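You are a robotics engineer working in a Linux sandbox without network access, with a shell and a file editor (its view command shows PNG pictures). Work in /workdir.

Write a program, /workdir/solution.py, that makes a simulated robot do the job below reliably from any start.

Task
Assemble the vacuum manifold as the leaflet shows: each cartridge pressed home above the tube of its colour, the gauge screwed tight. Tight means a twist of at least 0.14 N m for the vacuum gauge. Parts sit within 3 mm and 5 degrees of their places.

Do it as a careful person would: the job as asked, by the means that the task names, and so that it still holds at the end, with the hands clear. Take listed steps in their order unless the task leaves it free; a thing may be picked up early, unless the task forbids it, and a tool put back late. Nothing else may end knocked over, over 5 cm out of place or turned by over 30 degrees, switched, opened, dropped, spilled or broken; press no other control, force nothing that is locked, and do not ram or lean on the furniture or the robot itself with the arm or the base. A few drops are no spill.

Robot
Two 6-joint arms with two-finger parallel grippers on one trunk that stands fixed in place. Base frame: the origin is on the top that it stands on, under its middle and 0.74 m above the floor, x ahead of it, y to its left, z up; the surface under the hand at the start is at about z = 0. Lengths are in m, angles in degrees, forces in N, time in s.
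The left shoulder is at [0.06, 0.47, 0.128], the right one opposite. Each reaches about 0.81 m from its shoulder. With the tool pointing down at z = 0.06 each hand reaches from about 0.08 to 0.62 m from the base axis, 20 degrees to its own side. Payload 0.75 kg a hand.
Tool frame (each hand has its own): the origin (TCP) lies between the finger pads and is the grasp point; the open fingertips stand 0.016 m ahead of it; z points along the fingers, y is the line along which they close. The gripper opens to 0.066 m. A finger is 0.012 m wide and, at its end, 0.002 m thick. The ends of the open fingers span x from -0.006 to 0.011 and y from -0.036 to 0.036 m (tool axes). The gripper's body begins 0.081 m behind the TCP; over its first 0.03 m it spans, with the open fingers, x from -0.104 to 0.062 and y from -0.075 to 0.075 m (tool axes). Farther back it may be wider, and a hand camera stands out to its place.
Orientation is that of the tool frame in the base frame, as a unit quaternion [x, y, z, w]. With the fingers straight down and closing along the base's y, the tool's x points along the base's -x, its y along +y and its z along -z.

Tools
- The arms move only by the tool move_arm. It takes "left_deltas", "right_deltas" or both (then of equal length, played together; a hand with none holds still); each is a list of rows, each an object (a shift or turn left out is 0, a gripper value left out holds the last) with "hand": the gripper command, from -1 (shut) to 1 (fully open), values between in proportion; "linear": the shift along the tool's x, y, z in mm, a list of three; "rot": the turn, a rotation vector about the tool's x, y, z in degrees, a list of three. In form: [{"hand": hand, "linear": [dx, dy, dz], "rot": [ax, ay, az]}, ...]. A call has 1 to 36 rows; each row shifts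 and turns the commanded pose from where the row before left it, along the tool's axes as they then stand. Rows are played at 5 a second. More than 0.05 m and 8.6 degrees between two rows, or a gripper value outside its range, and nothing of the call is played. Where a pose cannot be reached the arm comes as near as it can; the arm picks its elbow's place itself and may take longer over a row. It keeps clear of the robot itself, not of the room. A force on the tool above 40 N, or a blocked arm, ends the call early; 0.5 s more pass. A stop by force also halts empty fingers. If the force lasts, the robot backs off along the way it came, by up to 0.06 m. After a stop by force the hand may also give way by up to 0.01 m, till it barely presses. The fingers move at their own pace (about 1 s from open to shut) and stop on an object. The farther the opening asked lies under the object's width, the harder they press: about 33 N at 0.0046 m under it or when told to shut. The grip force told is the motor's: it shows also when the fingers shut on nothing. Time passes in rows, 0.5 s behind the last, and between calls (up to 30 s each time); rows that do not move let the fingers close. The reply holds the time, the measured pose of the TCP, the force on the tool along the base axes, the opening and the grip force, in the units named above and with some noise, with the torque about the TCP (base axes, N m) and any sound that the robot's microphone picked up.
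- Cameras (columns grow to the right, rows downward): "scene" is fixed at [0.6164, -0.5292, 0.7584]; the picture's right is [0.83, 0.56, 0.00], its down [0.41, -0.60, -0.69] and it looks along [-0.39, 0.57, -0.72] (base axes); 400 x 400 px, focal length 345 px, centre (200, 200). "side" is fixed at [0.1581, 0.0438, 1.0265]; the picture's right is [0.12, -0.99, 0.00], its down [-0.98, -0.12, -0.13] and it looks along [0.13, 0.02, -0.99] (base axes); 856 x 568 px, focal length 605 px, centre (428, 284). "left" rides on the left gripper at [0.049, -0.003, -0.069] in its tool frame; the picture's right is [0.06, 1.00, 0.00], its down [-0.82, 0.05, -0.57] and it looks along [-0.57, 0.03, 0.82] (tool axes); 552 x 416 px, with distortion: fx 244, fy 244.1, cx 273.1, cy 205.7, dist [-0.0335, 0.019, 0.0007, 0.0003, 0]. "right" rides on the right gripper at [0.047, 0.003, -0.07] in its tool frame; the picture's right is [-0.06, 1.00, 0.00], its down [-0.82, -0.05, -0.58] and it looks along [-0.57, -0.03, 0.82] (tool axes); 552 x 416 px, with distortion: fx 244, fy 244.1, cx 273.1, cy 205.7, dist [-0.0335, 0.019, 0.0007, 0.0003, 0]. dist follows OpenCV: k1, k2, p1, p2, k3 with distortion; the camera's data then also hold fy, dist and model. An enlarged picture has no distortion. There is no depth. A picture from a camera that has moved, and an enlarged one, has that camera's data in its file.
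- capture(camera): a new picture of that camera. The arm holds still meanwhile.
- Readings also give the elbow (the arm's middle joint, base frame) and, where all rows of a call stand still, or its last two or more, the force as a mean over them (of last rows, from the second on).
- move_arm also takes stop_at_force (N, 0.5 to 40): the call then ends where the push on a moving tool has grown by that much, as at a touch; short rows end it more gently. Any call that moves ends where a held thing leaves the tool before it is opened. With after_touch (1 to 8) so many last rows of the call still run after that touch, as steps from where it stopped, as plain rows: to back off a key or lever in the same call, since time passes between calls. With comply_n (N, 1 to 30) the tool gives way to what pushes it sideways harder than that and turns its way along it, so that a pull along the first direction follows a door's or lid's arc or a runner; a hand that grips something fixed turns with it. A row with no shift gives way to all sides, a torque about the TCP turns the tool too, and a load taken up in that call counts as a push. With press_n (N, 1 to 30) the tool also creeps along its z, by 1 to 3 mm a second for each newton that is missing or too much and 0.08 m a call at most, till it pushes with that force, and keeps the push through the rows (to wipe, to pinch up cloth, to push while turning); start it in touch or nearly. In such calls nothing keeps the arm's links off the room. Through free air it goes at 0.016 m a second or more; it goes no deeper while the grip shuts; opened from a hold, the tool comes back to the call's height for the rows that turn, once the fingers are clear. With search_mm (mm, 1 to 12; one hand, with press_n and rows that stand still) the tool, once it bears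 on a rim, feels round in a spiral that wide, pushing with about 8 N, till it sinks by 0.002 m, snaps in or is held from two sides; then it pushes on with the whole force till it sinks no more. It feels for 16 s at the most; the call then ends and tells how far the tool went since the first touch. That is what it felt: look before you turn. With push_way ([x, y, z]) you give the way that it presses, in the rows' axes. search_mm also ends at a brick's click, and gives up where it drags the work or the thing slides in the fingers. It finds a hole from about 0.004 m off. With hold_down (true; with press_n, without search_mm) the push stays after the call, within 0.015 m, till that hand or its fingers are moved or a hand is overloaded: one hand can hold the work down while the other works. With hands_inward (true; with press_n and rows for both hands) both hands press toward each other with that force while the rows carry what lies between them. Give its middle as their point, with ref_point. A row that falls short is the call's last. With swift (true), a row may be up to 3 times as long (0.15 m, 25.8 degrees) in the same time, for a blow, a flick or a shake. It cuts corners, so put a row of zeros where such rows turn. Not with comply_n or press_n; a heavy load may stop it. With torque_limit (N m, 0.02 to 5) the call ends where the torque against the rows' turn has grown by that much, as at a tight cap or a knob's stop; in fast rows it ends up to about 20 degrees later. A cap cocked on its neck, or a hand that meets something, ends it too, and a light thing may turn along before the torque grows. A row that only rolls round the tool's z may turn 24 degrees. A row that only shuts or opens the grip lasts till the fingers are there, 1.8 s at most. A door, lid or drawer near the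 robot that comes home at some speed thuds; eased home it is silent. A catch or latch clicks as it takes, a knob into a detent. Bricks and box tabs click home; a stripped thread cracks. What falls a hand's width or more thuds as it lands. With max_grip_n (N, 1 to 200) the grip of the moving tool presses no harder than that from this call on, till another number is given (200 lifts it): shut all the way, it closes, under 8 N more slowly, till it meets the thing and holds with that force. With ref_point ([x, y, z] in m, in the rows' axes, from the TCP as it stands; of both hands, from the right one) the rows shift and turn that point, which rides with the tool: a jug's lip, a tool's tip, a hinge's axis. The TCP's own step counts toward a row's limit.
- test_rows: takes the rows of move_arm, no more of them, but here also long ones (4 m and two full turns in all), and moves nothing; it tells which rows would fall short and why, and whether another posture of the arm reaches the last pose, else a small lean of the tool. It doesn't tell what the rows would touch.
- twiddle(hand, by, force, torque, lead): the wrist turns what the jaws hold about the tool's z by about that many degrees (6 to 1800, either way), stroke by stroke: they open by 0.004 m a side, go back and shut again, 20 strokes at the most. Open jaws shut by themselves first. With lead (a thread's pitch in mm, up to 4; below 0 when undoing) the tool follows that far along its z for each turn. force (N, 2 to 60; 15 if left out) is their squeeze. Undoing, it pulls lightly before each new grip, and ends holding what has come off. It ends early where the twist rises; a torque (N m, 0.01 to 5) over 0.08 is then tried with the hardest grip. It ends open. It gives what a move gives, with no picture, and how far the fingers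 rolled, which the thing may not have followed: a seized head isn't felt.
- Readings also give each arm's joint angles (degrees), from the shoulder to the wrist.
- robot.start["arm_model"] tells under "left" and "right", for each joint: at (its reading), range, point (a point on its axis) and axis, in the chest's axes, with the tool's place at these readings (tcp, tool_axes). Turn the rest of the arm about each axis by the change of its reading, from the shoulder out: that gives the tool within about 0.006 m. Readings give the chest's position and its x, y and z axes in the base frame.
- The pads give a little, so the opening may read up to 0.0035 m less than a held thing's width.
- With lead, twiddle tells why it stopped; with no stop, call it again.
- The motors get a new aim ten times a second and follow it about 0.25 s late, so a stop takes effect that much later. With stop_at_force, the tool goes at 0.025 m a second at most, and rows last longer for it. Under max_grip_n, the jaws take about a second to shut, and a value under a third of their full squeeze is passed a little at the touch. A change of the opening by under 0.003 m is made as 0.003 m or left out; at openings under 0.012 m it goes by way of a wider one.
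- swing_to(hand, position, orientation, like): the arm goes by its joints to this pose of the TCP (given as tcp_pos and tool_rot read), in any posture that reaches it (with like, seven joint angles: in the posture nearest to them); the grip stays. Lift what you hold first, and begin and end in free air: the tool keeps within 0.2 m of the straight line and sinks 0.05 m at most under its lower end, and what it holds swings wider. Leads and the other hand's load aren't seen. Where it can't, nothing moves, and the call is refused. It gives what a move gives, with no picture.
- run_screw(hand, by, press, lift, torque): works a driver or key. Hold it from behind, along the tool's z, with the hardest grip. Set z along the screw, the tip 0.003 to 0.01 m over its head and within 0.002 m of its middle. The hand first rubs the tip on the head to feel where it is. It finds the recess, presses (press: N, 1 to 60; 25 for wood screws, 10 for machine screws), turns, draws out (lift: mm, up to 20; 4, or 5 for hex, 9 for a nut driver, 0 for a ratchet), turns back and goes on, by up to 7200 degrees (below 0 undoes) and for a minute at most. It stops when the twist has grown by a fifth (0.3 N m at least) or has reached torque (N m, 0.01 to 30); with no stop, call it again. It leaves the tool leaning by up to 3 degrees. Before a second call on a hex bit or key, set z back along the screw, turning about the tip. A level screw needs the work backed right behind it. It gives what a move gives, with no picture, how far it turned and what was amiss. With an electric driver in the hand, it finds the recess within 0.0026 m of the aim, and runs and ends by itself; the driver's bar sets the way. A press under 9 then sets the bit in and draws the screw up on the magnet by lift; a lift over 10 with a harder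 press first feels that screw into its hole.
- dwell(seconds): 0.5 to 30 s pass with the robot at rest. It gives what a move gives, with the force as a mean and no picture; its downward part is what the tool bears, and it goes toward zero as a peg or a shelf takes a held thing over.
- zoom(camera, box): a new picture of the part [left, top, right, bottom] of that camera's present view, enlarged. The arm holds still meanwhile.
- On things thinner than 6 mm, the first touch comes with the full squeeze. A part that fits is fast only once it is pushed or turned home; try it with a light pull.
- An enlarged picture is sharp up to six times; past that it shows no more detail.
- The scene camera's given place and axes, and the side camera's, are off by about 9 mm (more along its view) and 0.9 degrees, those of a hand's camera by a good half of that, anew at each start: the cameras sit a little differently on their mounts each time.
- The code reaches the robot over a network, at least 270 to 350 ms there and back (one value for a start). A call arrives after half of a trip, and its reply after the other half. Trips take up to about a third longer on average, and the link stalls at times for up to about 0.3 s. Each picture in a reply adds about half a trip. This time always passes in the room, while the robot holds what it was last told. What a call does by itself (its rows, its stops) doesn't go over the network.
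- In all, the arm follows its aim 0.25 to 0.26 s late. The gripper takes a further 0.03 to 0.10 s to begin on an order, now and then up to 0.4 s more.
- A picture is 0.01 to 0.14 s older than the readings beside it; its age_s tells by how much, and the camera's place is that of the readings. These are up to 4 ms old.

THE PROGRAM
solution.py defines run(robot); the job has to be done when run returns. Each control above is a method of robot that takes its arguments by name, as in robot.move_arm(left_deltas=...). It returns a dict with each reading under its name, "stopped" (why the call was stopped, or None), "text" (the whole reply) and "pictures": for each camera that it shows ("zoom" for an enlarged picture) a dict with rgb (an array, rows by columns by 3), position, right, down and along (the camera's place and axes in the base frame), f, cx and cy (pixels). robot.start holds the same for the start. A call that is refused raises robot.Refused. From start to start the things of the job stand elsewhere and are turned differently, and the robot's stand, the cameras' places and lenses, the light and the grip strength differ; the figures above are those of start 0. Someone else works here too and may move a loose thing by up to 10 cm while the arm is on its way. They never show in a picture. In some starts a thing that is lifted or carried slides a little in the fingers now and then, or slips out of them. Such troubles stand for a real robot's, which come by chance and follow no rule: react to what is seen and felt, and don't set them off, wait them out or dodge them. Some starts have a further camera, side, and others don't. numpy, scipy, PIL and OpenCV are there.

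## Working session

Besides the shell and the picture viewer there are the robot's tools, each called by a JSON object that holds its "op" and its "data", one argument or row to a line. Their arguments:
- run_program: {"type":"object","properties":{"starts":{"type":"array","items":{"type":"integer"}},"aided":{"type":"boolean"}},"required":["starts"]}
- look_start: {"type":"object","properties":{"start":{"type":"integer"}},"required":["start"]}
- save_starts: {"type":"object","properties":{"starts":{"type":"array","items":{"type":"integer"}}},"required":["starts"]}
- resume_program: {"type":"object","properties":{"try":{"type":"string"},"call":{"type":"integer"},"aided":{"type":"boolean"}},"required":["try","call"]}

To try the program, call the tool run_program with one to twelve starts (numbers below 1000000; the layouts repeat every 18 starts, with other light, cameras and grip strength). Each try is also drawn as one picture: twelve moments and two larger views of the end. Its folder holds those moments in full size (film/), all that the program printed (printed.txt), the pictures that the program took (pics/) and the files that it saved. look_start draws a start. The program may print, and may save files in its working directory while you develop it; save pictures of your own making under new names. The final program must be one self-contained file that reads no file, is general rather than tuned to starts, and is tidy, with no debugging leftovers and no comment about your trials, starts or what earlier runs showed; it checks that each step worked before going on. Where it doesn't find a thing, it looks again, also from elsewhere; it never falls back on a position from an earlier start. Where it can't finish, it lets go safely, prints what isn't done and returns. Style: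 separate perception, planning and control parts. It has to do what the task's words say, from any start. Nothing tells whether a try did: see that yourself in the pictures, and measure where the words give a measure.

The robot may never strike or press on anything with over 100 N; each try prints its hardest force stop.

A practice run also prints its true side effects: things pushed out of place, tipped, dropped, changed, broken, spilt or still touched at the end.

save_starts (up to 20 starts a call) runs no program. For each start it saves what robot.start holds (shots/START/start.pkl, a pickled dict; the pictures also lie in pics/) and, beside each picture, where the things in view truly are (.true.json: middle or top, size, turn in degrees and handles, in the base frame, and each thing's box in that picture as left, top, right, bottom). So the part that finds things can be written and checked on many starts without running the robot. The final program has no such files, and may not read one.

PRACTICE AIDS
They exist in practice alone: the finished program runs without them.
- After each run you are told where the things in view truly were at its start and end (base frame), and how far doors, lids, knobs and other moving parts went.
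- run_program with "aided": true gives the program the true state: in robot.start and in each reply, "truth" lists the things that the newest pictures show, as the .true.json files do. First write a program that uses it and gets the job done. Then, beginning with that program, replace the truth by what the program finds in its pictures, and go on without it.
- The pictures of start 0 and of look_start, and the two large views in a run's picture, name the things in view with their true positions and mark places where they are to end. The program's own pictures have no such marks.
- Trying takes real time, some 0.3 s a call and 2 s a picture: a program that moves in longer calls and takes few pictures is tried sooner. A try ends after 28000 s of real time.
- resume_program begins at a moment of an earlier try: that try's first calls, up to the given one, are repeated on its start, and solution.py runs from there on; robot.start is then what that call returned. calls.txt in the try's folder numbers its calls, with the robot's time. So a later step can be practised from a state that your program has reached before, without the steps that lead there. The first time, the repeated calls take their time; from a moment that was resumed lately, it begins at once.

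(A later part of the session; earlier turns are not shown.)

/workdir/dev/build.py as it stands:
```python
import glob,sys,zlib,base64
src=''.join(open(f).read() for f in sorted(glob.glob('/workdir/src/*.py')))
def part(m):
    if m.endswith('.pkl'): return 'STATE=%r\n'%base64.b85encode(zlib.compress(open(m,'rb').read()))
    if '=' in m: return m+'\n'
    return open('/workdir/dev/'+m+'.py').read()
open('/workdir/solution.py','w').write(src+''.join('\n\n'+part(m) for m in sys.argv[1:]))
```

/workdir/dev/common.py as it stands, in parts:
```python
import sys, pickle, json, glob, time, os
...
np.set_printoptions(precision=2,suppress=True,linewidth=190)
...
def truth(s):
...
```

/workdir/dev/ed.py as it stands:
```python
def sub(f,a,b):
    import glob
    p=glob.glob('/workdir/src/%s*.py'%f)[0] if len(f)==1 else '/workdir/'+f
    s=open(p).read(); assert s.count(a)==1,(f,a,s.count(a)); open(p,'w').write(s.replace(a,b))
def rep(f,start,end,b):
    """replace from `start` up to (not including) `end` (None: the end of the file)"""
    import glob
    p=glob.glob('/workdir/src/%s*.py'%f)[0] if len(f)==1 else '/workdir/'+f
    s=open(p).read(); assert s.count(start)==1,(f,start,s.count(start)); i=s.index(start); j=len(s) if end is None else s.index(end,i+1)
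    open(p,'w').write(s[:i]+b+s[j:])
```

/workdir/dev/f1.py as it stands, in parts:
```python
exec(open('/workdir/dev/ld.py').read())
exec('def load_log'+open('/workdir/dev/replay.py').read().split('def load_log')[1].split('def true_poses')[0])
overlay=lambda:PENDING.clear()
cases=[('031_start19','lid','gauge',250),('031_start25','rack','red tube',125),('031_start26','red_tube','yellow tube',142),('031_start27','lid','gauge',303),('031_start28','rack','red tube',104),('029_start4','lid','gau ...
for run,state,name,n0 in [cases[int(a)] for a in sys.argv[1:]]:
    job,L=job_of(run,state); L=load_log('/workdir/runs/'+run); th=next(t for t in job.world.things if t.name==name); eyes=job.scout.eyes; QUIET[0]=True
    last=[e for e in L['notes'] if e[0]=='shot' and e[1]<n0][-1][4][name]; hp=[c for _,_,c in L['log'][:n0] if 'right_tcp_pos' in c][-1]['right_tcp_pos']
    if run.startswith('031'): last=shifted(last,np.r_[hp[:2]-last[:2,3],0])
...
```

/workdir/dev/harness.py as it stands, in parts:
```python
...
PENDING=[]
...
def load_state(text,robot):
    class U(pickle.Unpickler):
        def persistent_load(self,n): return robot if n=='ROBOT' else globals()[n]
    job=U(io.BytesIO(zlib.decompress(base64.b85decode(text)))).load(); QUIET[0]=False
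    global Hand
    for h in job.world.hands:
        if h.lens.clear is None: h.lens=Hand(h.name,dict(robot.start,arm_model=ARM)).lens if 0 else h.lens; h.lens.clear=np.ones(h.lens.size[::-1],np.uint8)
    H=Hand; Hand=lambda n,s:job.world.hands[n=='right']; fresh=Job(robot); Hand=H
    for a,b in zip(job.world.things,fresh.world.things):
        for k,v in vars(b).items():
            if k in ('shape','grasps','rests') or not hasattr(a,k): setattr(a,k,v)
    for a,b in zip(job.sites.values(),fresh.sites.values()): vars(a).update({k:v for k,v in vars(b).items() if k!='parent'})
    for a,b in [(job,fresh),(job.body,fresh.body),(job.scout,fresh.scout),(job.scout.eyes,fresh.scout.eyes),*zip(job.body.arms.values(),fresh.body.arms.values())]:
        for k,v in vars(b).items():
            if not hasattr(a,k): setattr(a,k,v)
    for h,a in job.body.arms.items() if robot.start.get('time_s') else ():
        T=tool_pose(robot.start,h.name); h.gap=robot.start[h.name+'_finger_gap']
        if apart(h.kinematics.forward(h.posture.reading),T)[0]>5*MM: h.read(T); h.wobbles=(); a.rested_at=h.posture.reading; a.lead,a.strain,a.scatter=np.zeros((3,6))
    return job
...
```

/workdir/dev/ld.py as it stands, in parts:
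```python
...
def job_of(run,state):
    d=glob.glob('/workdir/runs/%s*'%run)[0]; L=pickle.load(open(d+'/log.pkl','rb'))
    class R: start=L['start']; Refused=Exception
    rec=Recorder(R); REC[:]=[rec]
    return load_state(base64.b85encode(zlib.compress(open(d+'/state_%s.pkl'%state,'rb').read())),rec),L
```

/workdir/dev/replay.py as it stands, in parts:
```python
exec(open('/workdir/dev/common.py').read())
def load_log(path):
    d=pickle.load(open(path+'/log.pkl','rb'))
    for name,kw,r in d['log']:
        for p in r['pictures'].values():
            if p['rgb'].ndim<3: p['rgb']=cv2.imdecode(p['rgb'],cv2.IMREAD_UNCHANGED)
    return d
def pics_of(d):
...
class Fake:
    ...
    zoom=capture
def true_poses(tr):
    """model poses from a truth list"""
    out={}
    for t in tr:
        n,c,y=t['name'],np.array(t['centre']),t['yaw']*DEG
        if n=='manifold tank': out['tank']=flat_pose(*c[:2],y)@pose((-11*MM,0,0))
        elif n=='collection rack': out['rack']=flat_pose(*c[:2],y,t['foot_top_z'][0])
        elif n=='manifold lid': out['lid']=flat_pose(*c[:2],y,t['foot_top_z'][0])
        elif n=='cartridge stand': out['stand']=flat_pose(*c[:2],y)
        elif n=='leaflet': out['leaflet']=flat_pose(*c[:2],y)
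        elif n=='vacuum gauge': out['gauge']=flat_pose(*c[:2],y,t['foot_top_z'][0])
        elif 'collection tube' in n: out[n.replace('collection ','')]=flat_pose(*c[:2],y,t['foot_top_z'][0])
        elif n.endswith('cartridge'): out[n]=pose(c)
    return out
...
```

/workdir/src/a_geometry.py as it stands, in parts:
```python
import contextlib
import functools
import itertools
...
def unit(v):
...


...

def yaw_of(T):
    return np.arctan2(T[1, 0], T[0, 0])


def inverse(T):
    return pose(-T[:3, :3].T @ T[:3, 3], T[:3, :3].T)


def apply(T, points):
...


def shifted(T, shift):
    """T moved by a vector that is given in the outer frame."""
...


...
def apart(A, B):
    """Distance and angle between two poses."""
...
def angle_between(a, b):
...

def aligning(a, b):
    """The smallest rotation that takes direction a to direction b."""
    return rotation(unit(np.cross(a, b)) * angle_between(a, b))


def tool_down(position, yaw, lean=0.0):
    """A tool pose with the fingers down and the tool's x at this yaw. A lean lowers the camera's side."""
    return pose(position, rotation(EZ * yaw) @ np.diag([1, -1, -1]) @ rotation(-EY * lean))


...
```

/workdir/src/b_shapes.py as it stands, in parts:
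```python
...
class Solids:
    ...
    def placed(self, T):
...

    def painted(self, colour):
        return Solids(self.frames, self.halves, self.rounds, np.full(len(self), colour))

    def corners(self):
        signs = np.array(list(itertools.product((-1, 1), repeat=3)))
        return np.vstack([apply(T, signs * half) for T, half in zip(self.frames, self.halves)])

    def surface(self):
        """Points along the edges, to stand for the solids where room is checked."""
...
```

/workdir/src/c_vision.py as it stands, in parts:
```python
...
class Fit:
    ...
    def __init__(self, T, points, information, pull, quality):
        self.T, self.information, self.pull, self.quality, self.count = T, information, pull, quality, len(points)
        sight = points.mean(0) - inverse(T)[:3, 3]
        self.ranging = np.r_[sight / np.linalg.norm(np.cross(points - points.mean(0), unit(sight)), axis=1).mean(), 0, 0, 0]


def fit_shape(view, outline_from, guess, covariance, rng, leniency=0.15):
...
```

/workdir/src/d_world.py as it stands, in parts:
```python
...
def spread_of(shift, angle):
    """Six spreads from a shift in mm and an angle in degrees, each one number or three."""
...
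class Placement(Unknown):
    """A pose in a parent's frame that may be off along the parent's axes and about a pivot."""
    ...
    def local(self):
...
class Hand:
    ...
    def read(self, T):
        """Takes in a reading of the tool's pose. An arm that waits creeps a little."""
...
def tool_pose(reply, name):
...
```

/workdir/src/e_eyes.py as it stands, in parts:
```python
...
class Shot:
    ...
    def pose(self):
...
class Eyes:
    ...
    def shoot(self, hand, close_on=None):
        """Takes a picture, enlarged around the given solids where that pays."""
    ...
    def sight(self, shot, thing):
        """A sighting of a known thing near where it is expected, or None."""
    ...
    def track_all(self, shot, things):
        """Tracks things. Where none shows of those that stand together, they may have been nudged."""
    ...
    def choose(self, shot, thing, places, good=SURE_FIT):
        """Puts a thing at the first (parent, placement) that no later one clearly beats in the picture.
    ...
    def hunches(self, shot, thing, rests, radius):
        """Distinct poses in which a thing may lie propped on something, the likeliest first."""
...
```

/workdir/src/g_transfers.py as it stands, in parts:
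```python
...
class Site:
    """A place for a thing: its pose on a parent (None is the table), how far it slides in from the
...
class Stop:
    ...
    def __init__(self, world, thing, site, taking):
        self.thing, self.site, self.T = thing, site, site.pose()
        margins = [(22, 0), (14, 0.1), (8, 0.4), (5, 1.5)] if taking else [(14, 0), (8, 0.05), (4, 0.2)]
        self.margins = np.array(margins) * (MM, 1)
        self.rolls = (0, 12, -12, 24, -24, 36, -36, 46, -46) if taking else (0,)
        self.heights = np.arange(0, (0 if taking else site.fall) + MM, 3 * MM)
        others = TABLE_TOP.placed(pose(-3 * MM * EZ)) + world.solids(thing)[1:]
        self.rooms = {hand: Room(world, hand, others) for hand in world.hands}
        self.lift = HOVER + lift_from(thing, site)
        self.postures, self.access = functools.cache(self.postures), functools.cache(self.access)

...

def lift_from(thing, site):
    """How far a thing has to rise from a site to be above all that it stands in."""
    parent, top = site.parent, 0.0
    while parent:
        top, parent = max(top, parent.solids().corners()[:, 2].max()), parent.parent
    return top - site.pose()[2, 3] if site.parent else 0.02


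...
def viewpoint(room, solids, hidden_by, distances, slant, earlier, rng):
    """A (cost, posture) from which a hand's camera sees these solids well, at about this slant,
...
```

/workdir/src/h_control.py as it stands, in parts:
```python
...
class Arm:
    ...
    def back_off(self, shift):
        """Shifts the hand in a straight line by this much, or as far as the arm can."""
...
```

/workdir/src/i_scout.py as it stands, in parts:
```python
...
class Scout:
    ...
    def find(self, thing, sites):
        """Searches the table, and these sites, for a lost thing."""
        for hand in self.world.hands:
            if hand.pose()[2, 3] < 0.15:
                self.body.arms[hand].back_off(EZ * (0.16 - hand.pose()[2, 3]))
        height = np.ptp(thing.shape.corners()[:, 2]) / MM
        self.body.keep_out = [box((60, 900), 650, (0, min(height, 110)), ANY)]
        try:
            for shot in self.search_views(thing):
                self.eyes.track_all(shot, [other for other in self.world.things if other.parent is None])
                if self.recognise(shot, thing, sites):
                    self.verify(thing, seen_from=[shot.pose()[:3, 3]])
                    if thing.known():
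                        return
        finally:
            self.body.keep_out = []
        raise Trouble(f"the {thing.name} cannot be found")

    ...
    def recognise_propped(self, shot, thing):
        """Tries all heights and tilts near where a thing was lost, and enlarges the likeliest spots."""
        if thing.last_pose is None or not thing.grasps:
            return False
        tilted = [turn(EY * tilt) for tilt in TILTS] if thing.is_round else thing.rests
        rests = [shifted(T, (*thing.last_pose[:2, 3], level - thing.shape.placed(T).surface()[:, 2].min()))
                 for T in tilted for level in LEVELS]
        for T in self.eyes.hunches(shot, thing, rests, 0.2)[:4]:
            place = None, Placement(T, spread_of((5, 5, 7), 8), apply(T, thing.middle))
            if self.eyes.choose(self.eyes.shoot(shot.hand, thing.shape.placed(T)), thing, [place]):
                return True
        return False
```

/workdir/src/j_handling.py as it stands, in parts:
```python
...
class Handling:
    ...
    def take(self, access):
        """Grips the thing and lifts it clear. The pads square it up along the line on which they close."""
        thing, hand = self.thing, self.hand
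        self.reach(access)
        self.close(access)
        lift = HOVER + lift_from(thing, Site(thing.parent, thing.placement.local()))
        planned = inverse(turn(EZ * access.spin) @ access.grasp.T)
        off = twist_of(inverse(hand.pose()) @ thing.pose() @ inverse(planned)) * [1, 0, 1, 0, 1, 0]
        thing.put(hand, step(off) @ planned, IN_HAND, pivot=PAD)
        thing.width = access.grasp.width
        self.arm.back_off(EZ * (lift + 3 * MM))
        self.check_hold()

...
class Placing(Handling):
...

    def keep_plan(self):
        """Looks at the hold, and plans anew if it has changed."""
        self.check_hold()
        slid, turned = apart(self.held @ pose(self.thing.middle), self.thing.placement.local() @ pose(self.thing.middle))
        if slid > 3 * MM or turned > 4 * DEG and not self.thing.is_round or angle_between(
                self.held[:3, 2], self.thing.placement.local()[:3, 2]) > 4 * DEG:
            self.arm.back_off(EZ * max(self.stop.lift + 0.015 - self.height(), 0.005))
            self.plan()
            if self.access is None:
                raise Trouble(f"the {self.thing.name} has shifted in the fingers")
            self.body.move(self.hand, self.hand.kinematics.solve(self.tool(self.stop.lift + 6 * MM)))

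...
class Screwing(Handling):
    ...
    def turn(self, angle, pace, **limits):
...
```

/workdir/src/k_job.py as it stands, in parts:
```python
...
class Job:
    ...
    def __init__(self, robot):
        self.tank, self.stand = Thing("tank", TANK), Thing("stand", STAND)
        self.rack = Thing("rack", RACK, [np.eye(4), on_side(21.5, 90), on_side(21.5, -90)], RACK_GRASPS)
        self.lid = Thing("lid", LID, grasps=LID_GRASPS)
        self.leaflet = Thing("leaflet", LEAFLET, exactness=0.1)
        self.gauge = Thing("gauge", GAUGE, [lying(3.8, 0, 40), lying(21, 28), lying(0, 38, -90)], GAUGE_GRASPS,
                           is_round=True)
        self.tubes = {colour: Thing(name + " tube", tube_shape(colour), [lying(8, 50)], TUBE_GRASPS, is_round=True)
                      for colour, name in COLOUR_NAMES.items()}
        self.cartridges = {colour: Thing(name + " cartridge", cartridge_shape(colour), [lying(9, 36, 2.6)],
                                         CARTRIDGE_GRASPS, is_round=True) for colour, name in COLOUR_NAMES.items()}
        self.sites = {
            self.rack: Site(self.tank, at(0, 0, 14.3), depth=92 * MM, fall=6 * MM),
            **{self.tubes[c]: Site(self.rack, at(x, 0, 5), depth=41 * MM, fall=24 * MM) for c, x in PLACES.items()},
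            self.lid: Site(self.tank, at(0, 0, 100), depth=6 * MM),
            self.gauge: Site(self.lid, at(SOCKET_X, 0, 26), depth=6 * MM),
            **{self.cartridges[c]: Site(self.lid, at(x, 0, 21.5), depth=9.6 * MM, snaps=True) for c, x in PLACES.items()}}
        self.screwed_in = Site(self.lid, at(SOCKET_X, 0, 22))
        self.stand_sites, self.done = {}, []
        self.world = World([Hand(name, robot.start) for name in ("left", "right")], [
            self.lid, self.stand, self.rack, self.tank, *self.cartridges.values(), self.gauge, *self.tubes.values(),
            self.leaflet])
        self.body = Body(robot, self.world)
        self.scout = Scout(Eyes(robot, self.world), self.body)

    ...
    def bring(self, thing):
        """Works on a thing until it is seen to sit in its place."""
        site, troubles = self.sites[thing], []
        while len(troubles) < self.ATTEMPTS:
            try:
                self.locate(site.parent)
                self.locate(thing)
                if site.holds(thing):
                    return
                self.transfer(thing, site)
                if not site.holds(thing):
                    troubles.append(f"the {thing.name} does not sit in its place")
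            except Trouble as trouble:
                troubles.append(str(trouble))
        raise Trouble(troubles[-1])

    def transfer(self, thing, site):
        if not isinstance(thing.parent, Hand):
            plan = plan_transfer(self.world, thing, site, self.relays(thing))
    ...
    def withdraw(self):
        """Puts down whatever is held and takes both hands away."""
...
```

View /workdir/pics/t.png

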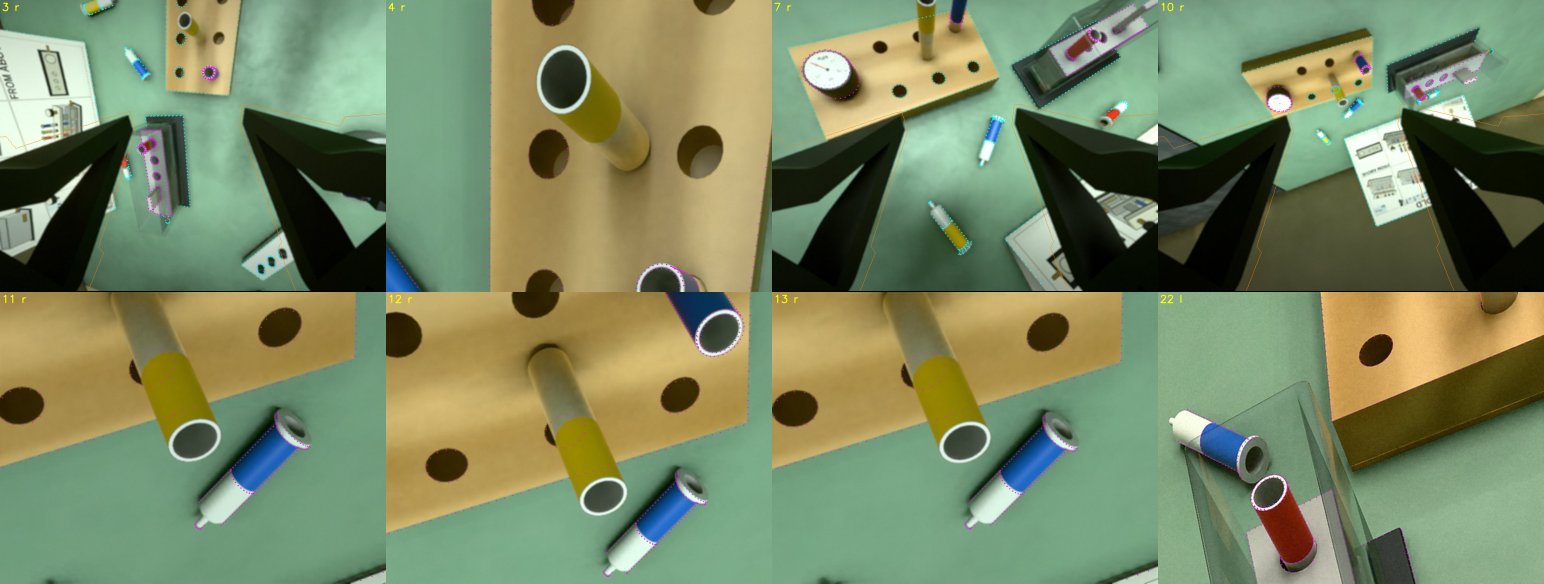

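```bash
cd /workdir; export OMP_NUM_THREADS=1 OPENBLAS_NUM_THREADS=1; cat dev/ld.py; sed -n '/def load_log/,/def true_poses/p' dev/replay.py; cat > dev/f3.py <<'E'
exec(open('/workdir/dev/ld.py').read())
exec('def load_log'+open('/workdir/dev/replay.py').read().split('def load_log')[1].split('def true_poses')[0])
overlay=lambda:PENDING.clear()
for run0,state,run,name,calls in [('031_start26','red_tube','038_start26','yellow tube',14),('031_start25','rack','037_start25','red tube',16)]:
    job,_=job_of(run0,state); L=load_log('/workdir/runs/'+run); th=next(t for t in job.world.things if t.name==name); eyes=job.scout.eyes; QUIET[0]=True
    tr=[x for _,_,c in L['log'] for x in c.get('truth') or [] if all(w in x['name'] for w in name.split())][0]
    f=Fake(L); f.log=[]; eyes.robot=f; last=pose(tr['centre'])
    for i,nm,kw,r,p in [x for x in pics_of(L) if x[0]<calls]:
        prev=[c for _,_,c in L['log'][:i] if 'right_tcp_pos' in c][-1]
        for h in job.world.hands: h.read(tool_pose(prev,h.name)); h.gap=prev[h.name+'_finger_gap']
        th.parent=th.placement=None; th.last_pose=last
        if nm=='capture':
            for h in job.world.hands: h.wobbles=()
        eyes.window=lambda *a:kw.get('box')
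        f.next=r; shot=eyes.shoot(job.world.hands[kw['camera']=='right'],TANK)
        if nm=='capture': eyes.track_all(shot,[o for o in job.world.things if o.parent is None])
        T=pose(np.array(tr['centre'])-th.middle); th.put(None,T,spread_of((3,3,2),2))
        s=eyes.sight(shot,th); q=LASTFIT[0].quality if LASTFIT[0] else 0; th.placement=None
        out='%d %s q at truth %.2f'%(i+1,nm,q)
        if nm=='capture':
            rests=[shifted(T,(*last[:2,3],level-th.shape.placed(T).surface()[:,2].min())) for T in [turn(EY*t) for t in TILTS] for level in LEVELS]
            out+=' hunches '+' '.join('%s/%.0f'%((apply(H,th.middle)-tr['centre'])/MM,np.arccos(H[2,2])/DEG) for H in eyes.hunches(shot,th,rests,0.2)[:4])
        print(out,flush=True)
E
python3 dev/build.py harness; timeout 500 python3 dev/f3.py
```

```text
import pickle,glob,io,zlib,base64,sys,time
exec(''.join(open(f).read() for f in sorted(glob.glob('/workdir/src/*.py'))))
exec(open('/workdir/dev/harness.py').read().split('_run=run')[0])
def job_of(run,state):
    d=glob.glob('/workdir/runs/%s*'%run)[0]; L=pickle.load(open(d+'/log.pkl','rb'))
    class R: start=L['start']; Refused=Exception
    rec=Recorder(R); REC[:]=[rec]
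    return load_state(base64.b85encode(zlib.compress(open(d+'/state_%s.pkl'%state,'rb').read())),rec),L
def load_log(path):
    d=pickle.load(open(path+'/log.pkl','rb'))
    for name,kw,r in d['log']:
        for p in r['pictures'].values():
            if p['rgb'].ndim<3: p['rgb']=cv2.imdecode(p['rgb'],cv2.IMREAD_UNCHANGED)
    return d
def pics_of(d):
    return [(i,name,kw,r,list(r['pictures'].values())[0]) for i,(name,kw,r) in enumerate(d['log']) if r['pictures']]
class Fake:
    def __init__(self,d): self.start=d['start']; self.next=None
    def capture(self,**k): return self.next
    zoom=capture
def true_poses(tr):
3 capture q at truth 0.60 hunches [ 9.6 13.5 -0.5]/15 [ 4.1 49.7 -4. ]/44
4 zoom q at truth 0.74
7 capture q at truth 0.44 hunches 
10 capture q at truth 0.51 hunches [47.1  9.4 -1.8]/179 [ 64.5  11.7 -20. ]/176 [18.4  6.  -7.2]/4
11 zoom q at truth 0.66
12 zoom q at truth 0.56
13 zoom q at truth 0.65
3 capture q at truth 0.59 hunches [-2.8  4.2 28.3]/179 [0.9 2.8 0.9]/2
4 zoom q at truth 0.69
5 zoom q at truth 0.70
6 zoom q at truth 0.68
11 capture q at truth 0.60 hunches [ -8.  -26.6 -33.6]/4 [0.6 1.9 1.6]/4 [-14.9 -45.6 -20. ]/95 [ -5.5 -19.4  -9.1]/17
12 zoom q at truth 0.70
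13 zoom q at truth 0.69
14 zoom q at truth 0.69
15 zoom q at truth 0.70
```

```bash
cd /workdir; export OMP_NUM_THREADS=1 OPENBLAS_NUM_THREADS=1; cat > /tmp/e.py <<'E'
exec(open('/workdir/dev/ed.py').read())
rep('i','''            place = None, Placement(T''',None,'''            sight = unit(apply(T, thing.middle) - shot.pose()[:3, 3])
            guesses = [shifted(T, sight * farther * MM) for farther in (0, -10, 10, -20, 20)]
            places = [(None, Placement(guess, spread_of(4, 7), apply(guess, thing.middle))) for guess in guesses]
            if self.eyes.choose(self.eyes.shoot(shot.hand, thing.shape.placed(T)), thing, places):
                return True
        return False
''')
E
python3 /tmp/e.py; python3 - <<'E'
s=open('/workdir/dev/f3.py').read()
s=s.replace("""            out+=' hunches '+' '.join('%s/%.0f'%((apply(H,th.middle)-tr['centre'])/MM,np.arccos(H[2,2])/DEG) for H in eyes.hunches(shot,th,rests,0.2)[:4])
""","""            HS=eyes.hunches(shot,th,rests,0.2)[:4]; out+=' hunches '+' '.join('%s/%.0f'%((apply(H,th.middle)-tr['centre'])/MM,np.arccos(H[2,2])/DEG) for H in HS)
        else:
            for T in HS:
                sight = unit(apply(T, th.middle) - shot.pose()[:3, 3]); th.placement=None
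                guesses = [shifted(T, sight * farther * MM) for farther in (0, -10, 10, -20, 20)]
                places = [(None, Placement(guess, spread_of(4, 7), apply(guess, th.middle))) for guess in guesses]
                ok=eyes.choose(shot,th,places); out+=' | '+('%s/%.0f q%.2f'%((apply(th.pose(),th.middle)-tr['centre'])/MM,np.arccos(th.pose()[2,2])/DEG,job.world.sightings[-1].quality) if ok else '-')
""")
open('/workdir/dev/f3.py','w').write(s)
E
timeout 500 python3 dev/f3.py
```

```text
3 capture q at truth 0.60 hunches [ 9.6 13.5 -0.5]/15 [ 4.1 49.7 -4. ]/44
4 zoom q at truth 0.74 | [5.8 4.9 0.2]/0 q0.75 | -
7 capture q at truth 0.44 hunches 
10 capture q at truth 0.52 hunches [44.1  9.1  0.6]/178 [ 61.1  11.2 -16.5]/174 [9.5 5.3 2.3]/8 [19.9  6.2 -8.5]/9
11 zoom q at truth 0.66 | - | - | [3.6 4.2 3.1]/0 q0.61 | -
12 zoom q at truth 0.57 | - | - | - | [ 21.9   6.1 -16.7]/0 q0.60
13 zoom q at truth 0.65 | - | - | [12.   5.2 -5.8]/0 q0.61 | -
3 capture q at truth 0.59 hunches [-2.8  4.2 28.3]/179 [0.9 2.8 0.9]/2
4 zoom q at truth 0.69 | - | [ 1.4  2.4 -0.8]/0 q0.68
5 zoom q at truth 0.69 | - | [ 1.4  2.4 -0.7]/0 q0.68
6 zoom q at truth 0.68 | - | [ 1.1  2.5 -1.1]/0 q0.66
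11 capture q at truth 0.61 hunches [1.1 3.8 3.7]/4 [ 3.9 14.6 17. ]/7 [ -9.8 -31.8  -5.9]/92 [-14.8 -44.7 -19.2]/94
12 zoom q at truth 0.69 | [ 1.   1.4 -0.7]/0 q0.68 | [ 4.4 11.8 11.6]/1 q0.65 | - | -
13 zoom q at truth 0.69 | [ 1.1  1.4 -0.4]/0 q0.68 | [ 4.2 11.5 11.4]/1 q0.65 | - | -
14 zoom q at truth 0.69 | [1.2 1.9 0.1]/0 q0.68 | [2.3 5.4 4.3]/0 q0.66 | - | -
15 zoom q at truth 0.70 | [1.1 1.8 0.4]/0 q0.69 | [ 4.3 11.7 11.9]/1 q0.66 | - | -
```

```bash
cd /workdir; cat > dev/lint.py <<'E'
import re,glob,ast
src=''.join(open(f).read() for f in sorted(glob.glob('/workdir/src/*.py')))
for f in sorted(glob.glob('/workdir/src/*.py')):
    for i,l in enumerate(open(f),1):
        if len(l.rstrip('\n'))>120: print(f[13:],i,len(l)-1,l.strip()[:70])
names=set()
for n in ast.walk(ast.parse(src)):
    if isinstance(n,(ast.FunctionDef,ast.ClassDef)): names.add(n.name)
    if isinstance(n,ast.Name) and isinstance(n.ctx,ast.Store): names.add(n.id)
    if isinstance(n,ast.Attribute) and isinstance(n.ctx,ast.Store): names.add(n.attr)
    if isinstance(n,ast.arg): names.add(n.arg)
    if isinstance(n,ast.alias): names.add(n.asname or n.name)
print('once:',[n for n in sorted(names) if len(re.findall(r'\b%s\b'%n,src))<2])
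loads={n.attr for n in ast.walk(ast.parse(src)) if isinstance(n,ast.Attribute) and isinstance(n.ctx,ast.Load)}
print('attrs never read:',sorted({n.attr for n in ast.walk(ast.parse(src)) if isinstance(n,ast.Attribute) and isinstance(n.ctx,ast.Store)}-loads))
for fn in ast.walk(ast.parse(src)):
    if isinstance(fn,ast.FunctionDef):
        st={n.id for n in ast.walk(fn) if isinstance(n,ast.Name) and isinstance(n.ctx,ast.Store)}|{a.arg for a in fn.args.args}
        ld={n.id for n in ast.walk(fn) if isinstance(n,ast.Name) and isinstance(n.ctx,ast.Load)}
        if st-ld-{'_','self'}: print('unused in',fn.name,st-ld-{'_','self'})
E
python3 dev/lint.py
```

```text
c_vision.py 205 124 self.ranging = np.r_[sight / np.linalg.norm(np.cross(points - points.m
j_handling.py 137 121 slid, turned = apart(self.held @ pose(self.thing.middle), self.thing.p
k_job.py 42 122 **{self.cartridges[c]: Site(self.lid, at(x, 0, 21.5), depth=9.6 * MM, 
once: ['__add__', 'aligning', 'painted', 'yaw_of']
attrs never read: []
unused in lift_from {'thing'}
unused in extend {'parent'}
```

```bash
cd /workdir; export OMP_NUM_THREADS=1 OPENBLAS_NUM_THREADS=1; cat > /tmp/e.py <<'E'
exec(open('/workdir/dev/ed.py').read())
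sub('a','''import contextlib
''','''"""Assembles the vacuum manifold: rack, tubes, lid, gauge and cartridges.

Perception fits the things' known shapes to the hand cameras' pictures, and with them the arms' errors.
Planning picks hand, grasp, route and viewpoint. Control moves the soft arms. Each step is looked at
afterwards and done again if it has not worked.
"""

import contextlib
''')
rep('a','def yaw_of','def inverse','')
rep('a','def aligning','def tool_down','')
rep('b','    def painted','    def corners','')
sub('c','''        sight = points.mean(0) - inverse(T)[:3, 3]
        self.ranging = np.r_[sight / np.linalg.norm(np.cross(points - points.mean(0), unit(sight)), axis=1).mean(), 0, 0, 0]
''','''        sight = points.mean(0) - inverse(T)[:3, 3]
        size = np.linalg.norm(np.cross(points - points.mean(0), unit(sight)), axis=1).mean()
        self.ranging = np.r_[sight / size, 0, 0, 0]
''')
sub('g','def lift_from(thing, site):','def lift_from(site):')
sub('g','HOVER + lift_from(thing, site)','HOVER + lift_from(site)')
sub('j','lift_from(thing, Site(thing.parent','lift_from(Site(thing.parent')
rep('j','''        slid, turned = apart(self.held @''','''            self.arm.back_off(EZ * max(self.stop.lift + 0.015''','''        if self.has_shifted():
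''')
sub('j','''    def keep_plan(self):''','''    def has_shifted(self):
        held, middle = self.thing.placement.local(), pose(self.thing.middle)
        slid, turned = apart(self.held @ middle, held @ middle)
        if self.thing.is_round:
            turned = angle_between(self.held[:3, 2], held[:3, 2])
        return slid > 3 * MM or turned > 4 * DEG

    def keep_plan(self):''')
sub('k','''            **{self.cartridges[c]: Site(self.lid, at(x, 0, 21.5), depth=9.6 * MM, snaps=True) for c, x in PLACES.items()}}
''','''            **{self.cartridges[c]: Site(self.lid, at(x, 0, 21.5), depth=9.6 * MM, snaps=True)
               for c, x in PLACES.items()}}
''')
sub('i','min(height, 110)','min(height + 35, 120)')
sub('k','''        for hand in self.world.hands:
            with contextlib.suppress(Trouble):
                if self''','''        for hand in self.world.hands * 3:
            with contextlib.suppress(Trouble):
                if self''')
sub('k','''    except Trouble as trouble:
        left = ", ".join(thing.name for thing in job.sites if thing not in job.done)
        print(f"Stopped because {trouble}. Not done: {left}.")
    finally:
        job.withdraw()
''','''    except (Trouble, robot.Refused, np.linalg.LinAlgError) as reason:
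        left = ", ".join(thing.name for thing in job.sites if thing not in job.done)
        print(f"Stopped: {reason}. Not done: {left or 'the last check'}.")
    finally:
        job.withdraw()
''')
E
python3 /tmp/e.py; python3 dev/lint.py; cat dev/u14.py; cat dev/sum.py
```

```text
once: ['__add__']
attrs never read: []
unused in extend {'parent'}
exec(open('/workdir/dev/replay.py').read())
_fot=Eyes.fits_around
def fot(self,shot,thing,rest,radius,*a,**k):
    f=_fot(self,shot,thing,rest,radius,*a,**k); self.last=[(round(x.quality,2),int(yaw_of(shot.pose()@x.T)/DEG)) for x in f]; return f
Eyes.fits_around=fot
for path in sys.argv[1:] or sorted(glob.glob('runs/008_*')+glob.glob('runs/011_*')):
    s=int(path.split('start')[1]); t0=time.process_time()
    d=load_log(path); P=pics_of(d); fake=Fake(d); job=Job(fake); tp=true_poses(all_truth(d)); shots=[]; tp={**true_poses(truth(s).values()),**tp}
    for i,name,kw,r,p in P[:10]:
        last=[d['start']]+[x for _,_,x in d['log'][:i+1] if 'left_tcp_pos' in x]
        for h in job.world.hands: h.posture=Posture(h,h.kinematics.solve(tool_pose(last[-1],h.name)))
        fake.next=r; hand=job.world.hands[kw['camera']=='right']; hand.wobbles=(); shots.append(job.scout.eyes.shoot(hand))
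    loose=[job.lid,job.stand,job.rack,job.tank,job.leaflet,*job.cartridges.values()]; how={}
    for wanted in (loose[:4],loose):
        for k,shot in enumerate(shots):
            for th in wanted: job.scout.eyes.track(shot,th)
            for th in wanted:
                if not th.known() and job.scout.eyes.discover(shot,th,th.rests[:1]): how[th]=(k,[(float(a),b) for a,b in job.scout.eyes.last])
    print(s,'%.0fs'%(time.process_time()-t0))
    for th in loose:
        if not th.known(): print('   ',th.name,'UNKNOWN'); continue
        n=sum(th in x.seen for x in shots); T=th.pose()
        if th.name not in tp: continue
        G=tp[th.name]; e=((apply(T,th.middle) if th.is_round else T[:3,3])-G[:3,3])/MM; a=0 if th.is_round else wrap(yaw_of(T)-yaw_of(G))/DEG
        if np.abs(e).max()>3 or abs(a)>1 or n<3 or th is job.tank: print('   ',th.name,e,'%.1f'%a,'n',n,how[th])
    if len(sys.argv)==2: montage([draw(job,x,1) for x in shots],3)
import sys,re,glob,collections
for d in sorted(sum([glob.glob('/workdir/runs/%s*'%a) for a in sys.argv[1:]],[]),key=lambda d:(d.split('_')[0],int(d.split('start')[-1]))):
    try: lines=open(d+'/notes.txt').read().split('\n')
    except OSError: print(d,'no notes'); continue
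    cur=''; miss=collections.Counter(); ev=[]
    for l in lines:
        m=re.match(r'\s*\d+ PUT (.*) on (\w+)',l)
        if m: cur=m.group(1); ev+=['relay '+cur] if m.group(2) in('None','stand') else []
        if 'NOT IN' in l: miss[cur]+=1
        if re.search('TROUBLE|Traceback|HEARD (?!snap)',l) or 'STOPPED' in l and 'torque grew' not in l or 'SCREWED False' in l: ev.append(re.sub(r'\s+',' ',l.replace('TROUBLE ','').replace('the ',''))[:70])
        if 'VERIFY' in l: ev.append('v'+l.split()[0])
    print(d.split('/')[-1],lines[-2].strip(),open(d+'/printed.txt').read().strip()[-100:],'| misses',dict(miss),'|','; '.join(ev[:14]))
```

```bash
cd /workdir; rm -rf src_bak_031; cp -r src src_bak_039; python3 dev/build.py harness
```

```text
(no output)
```

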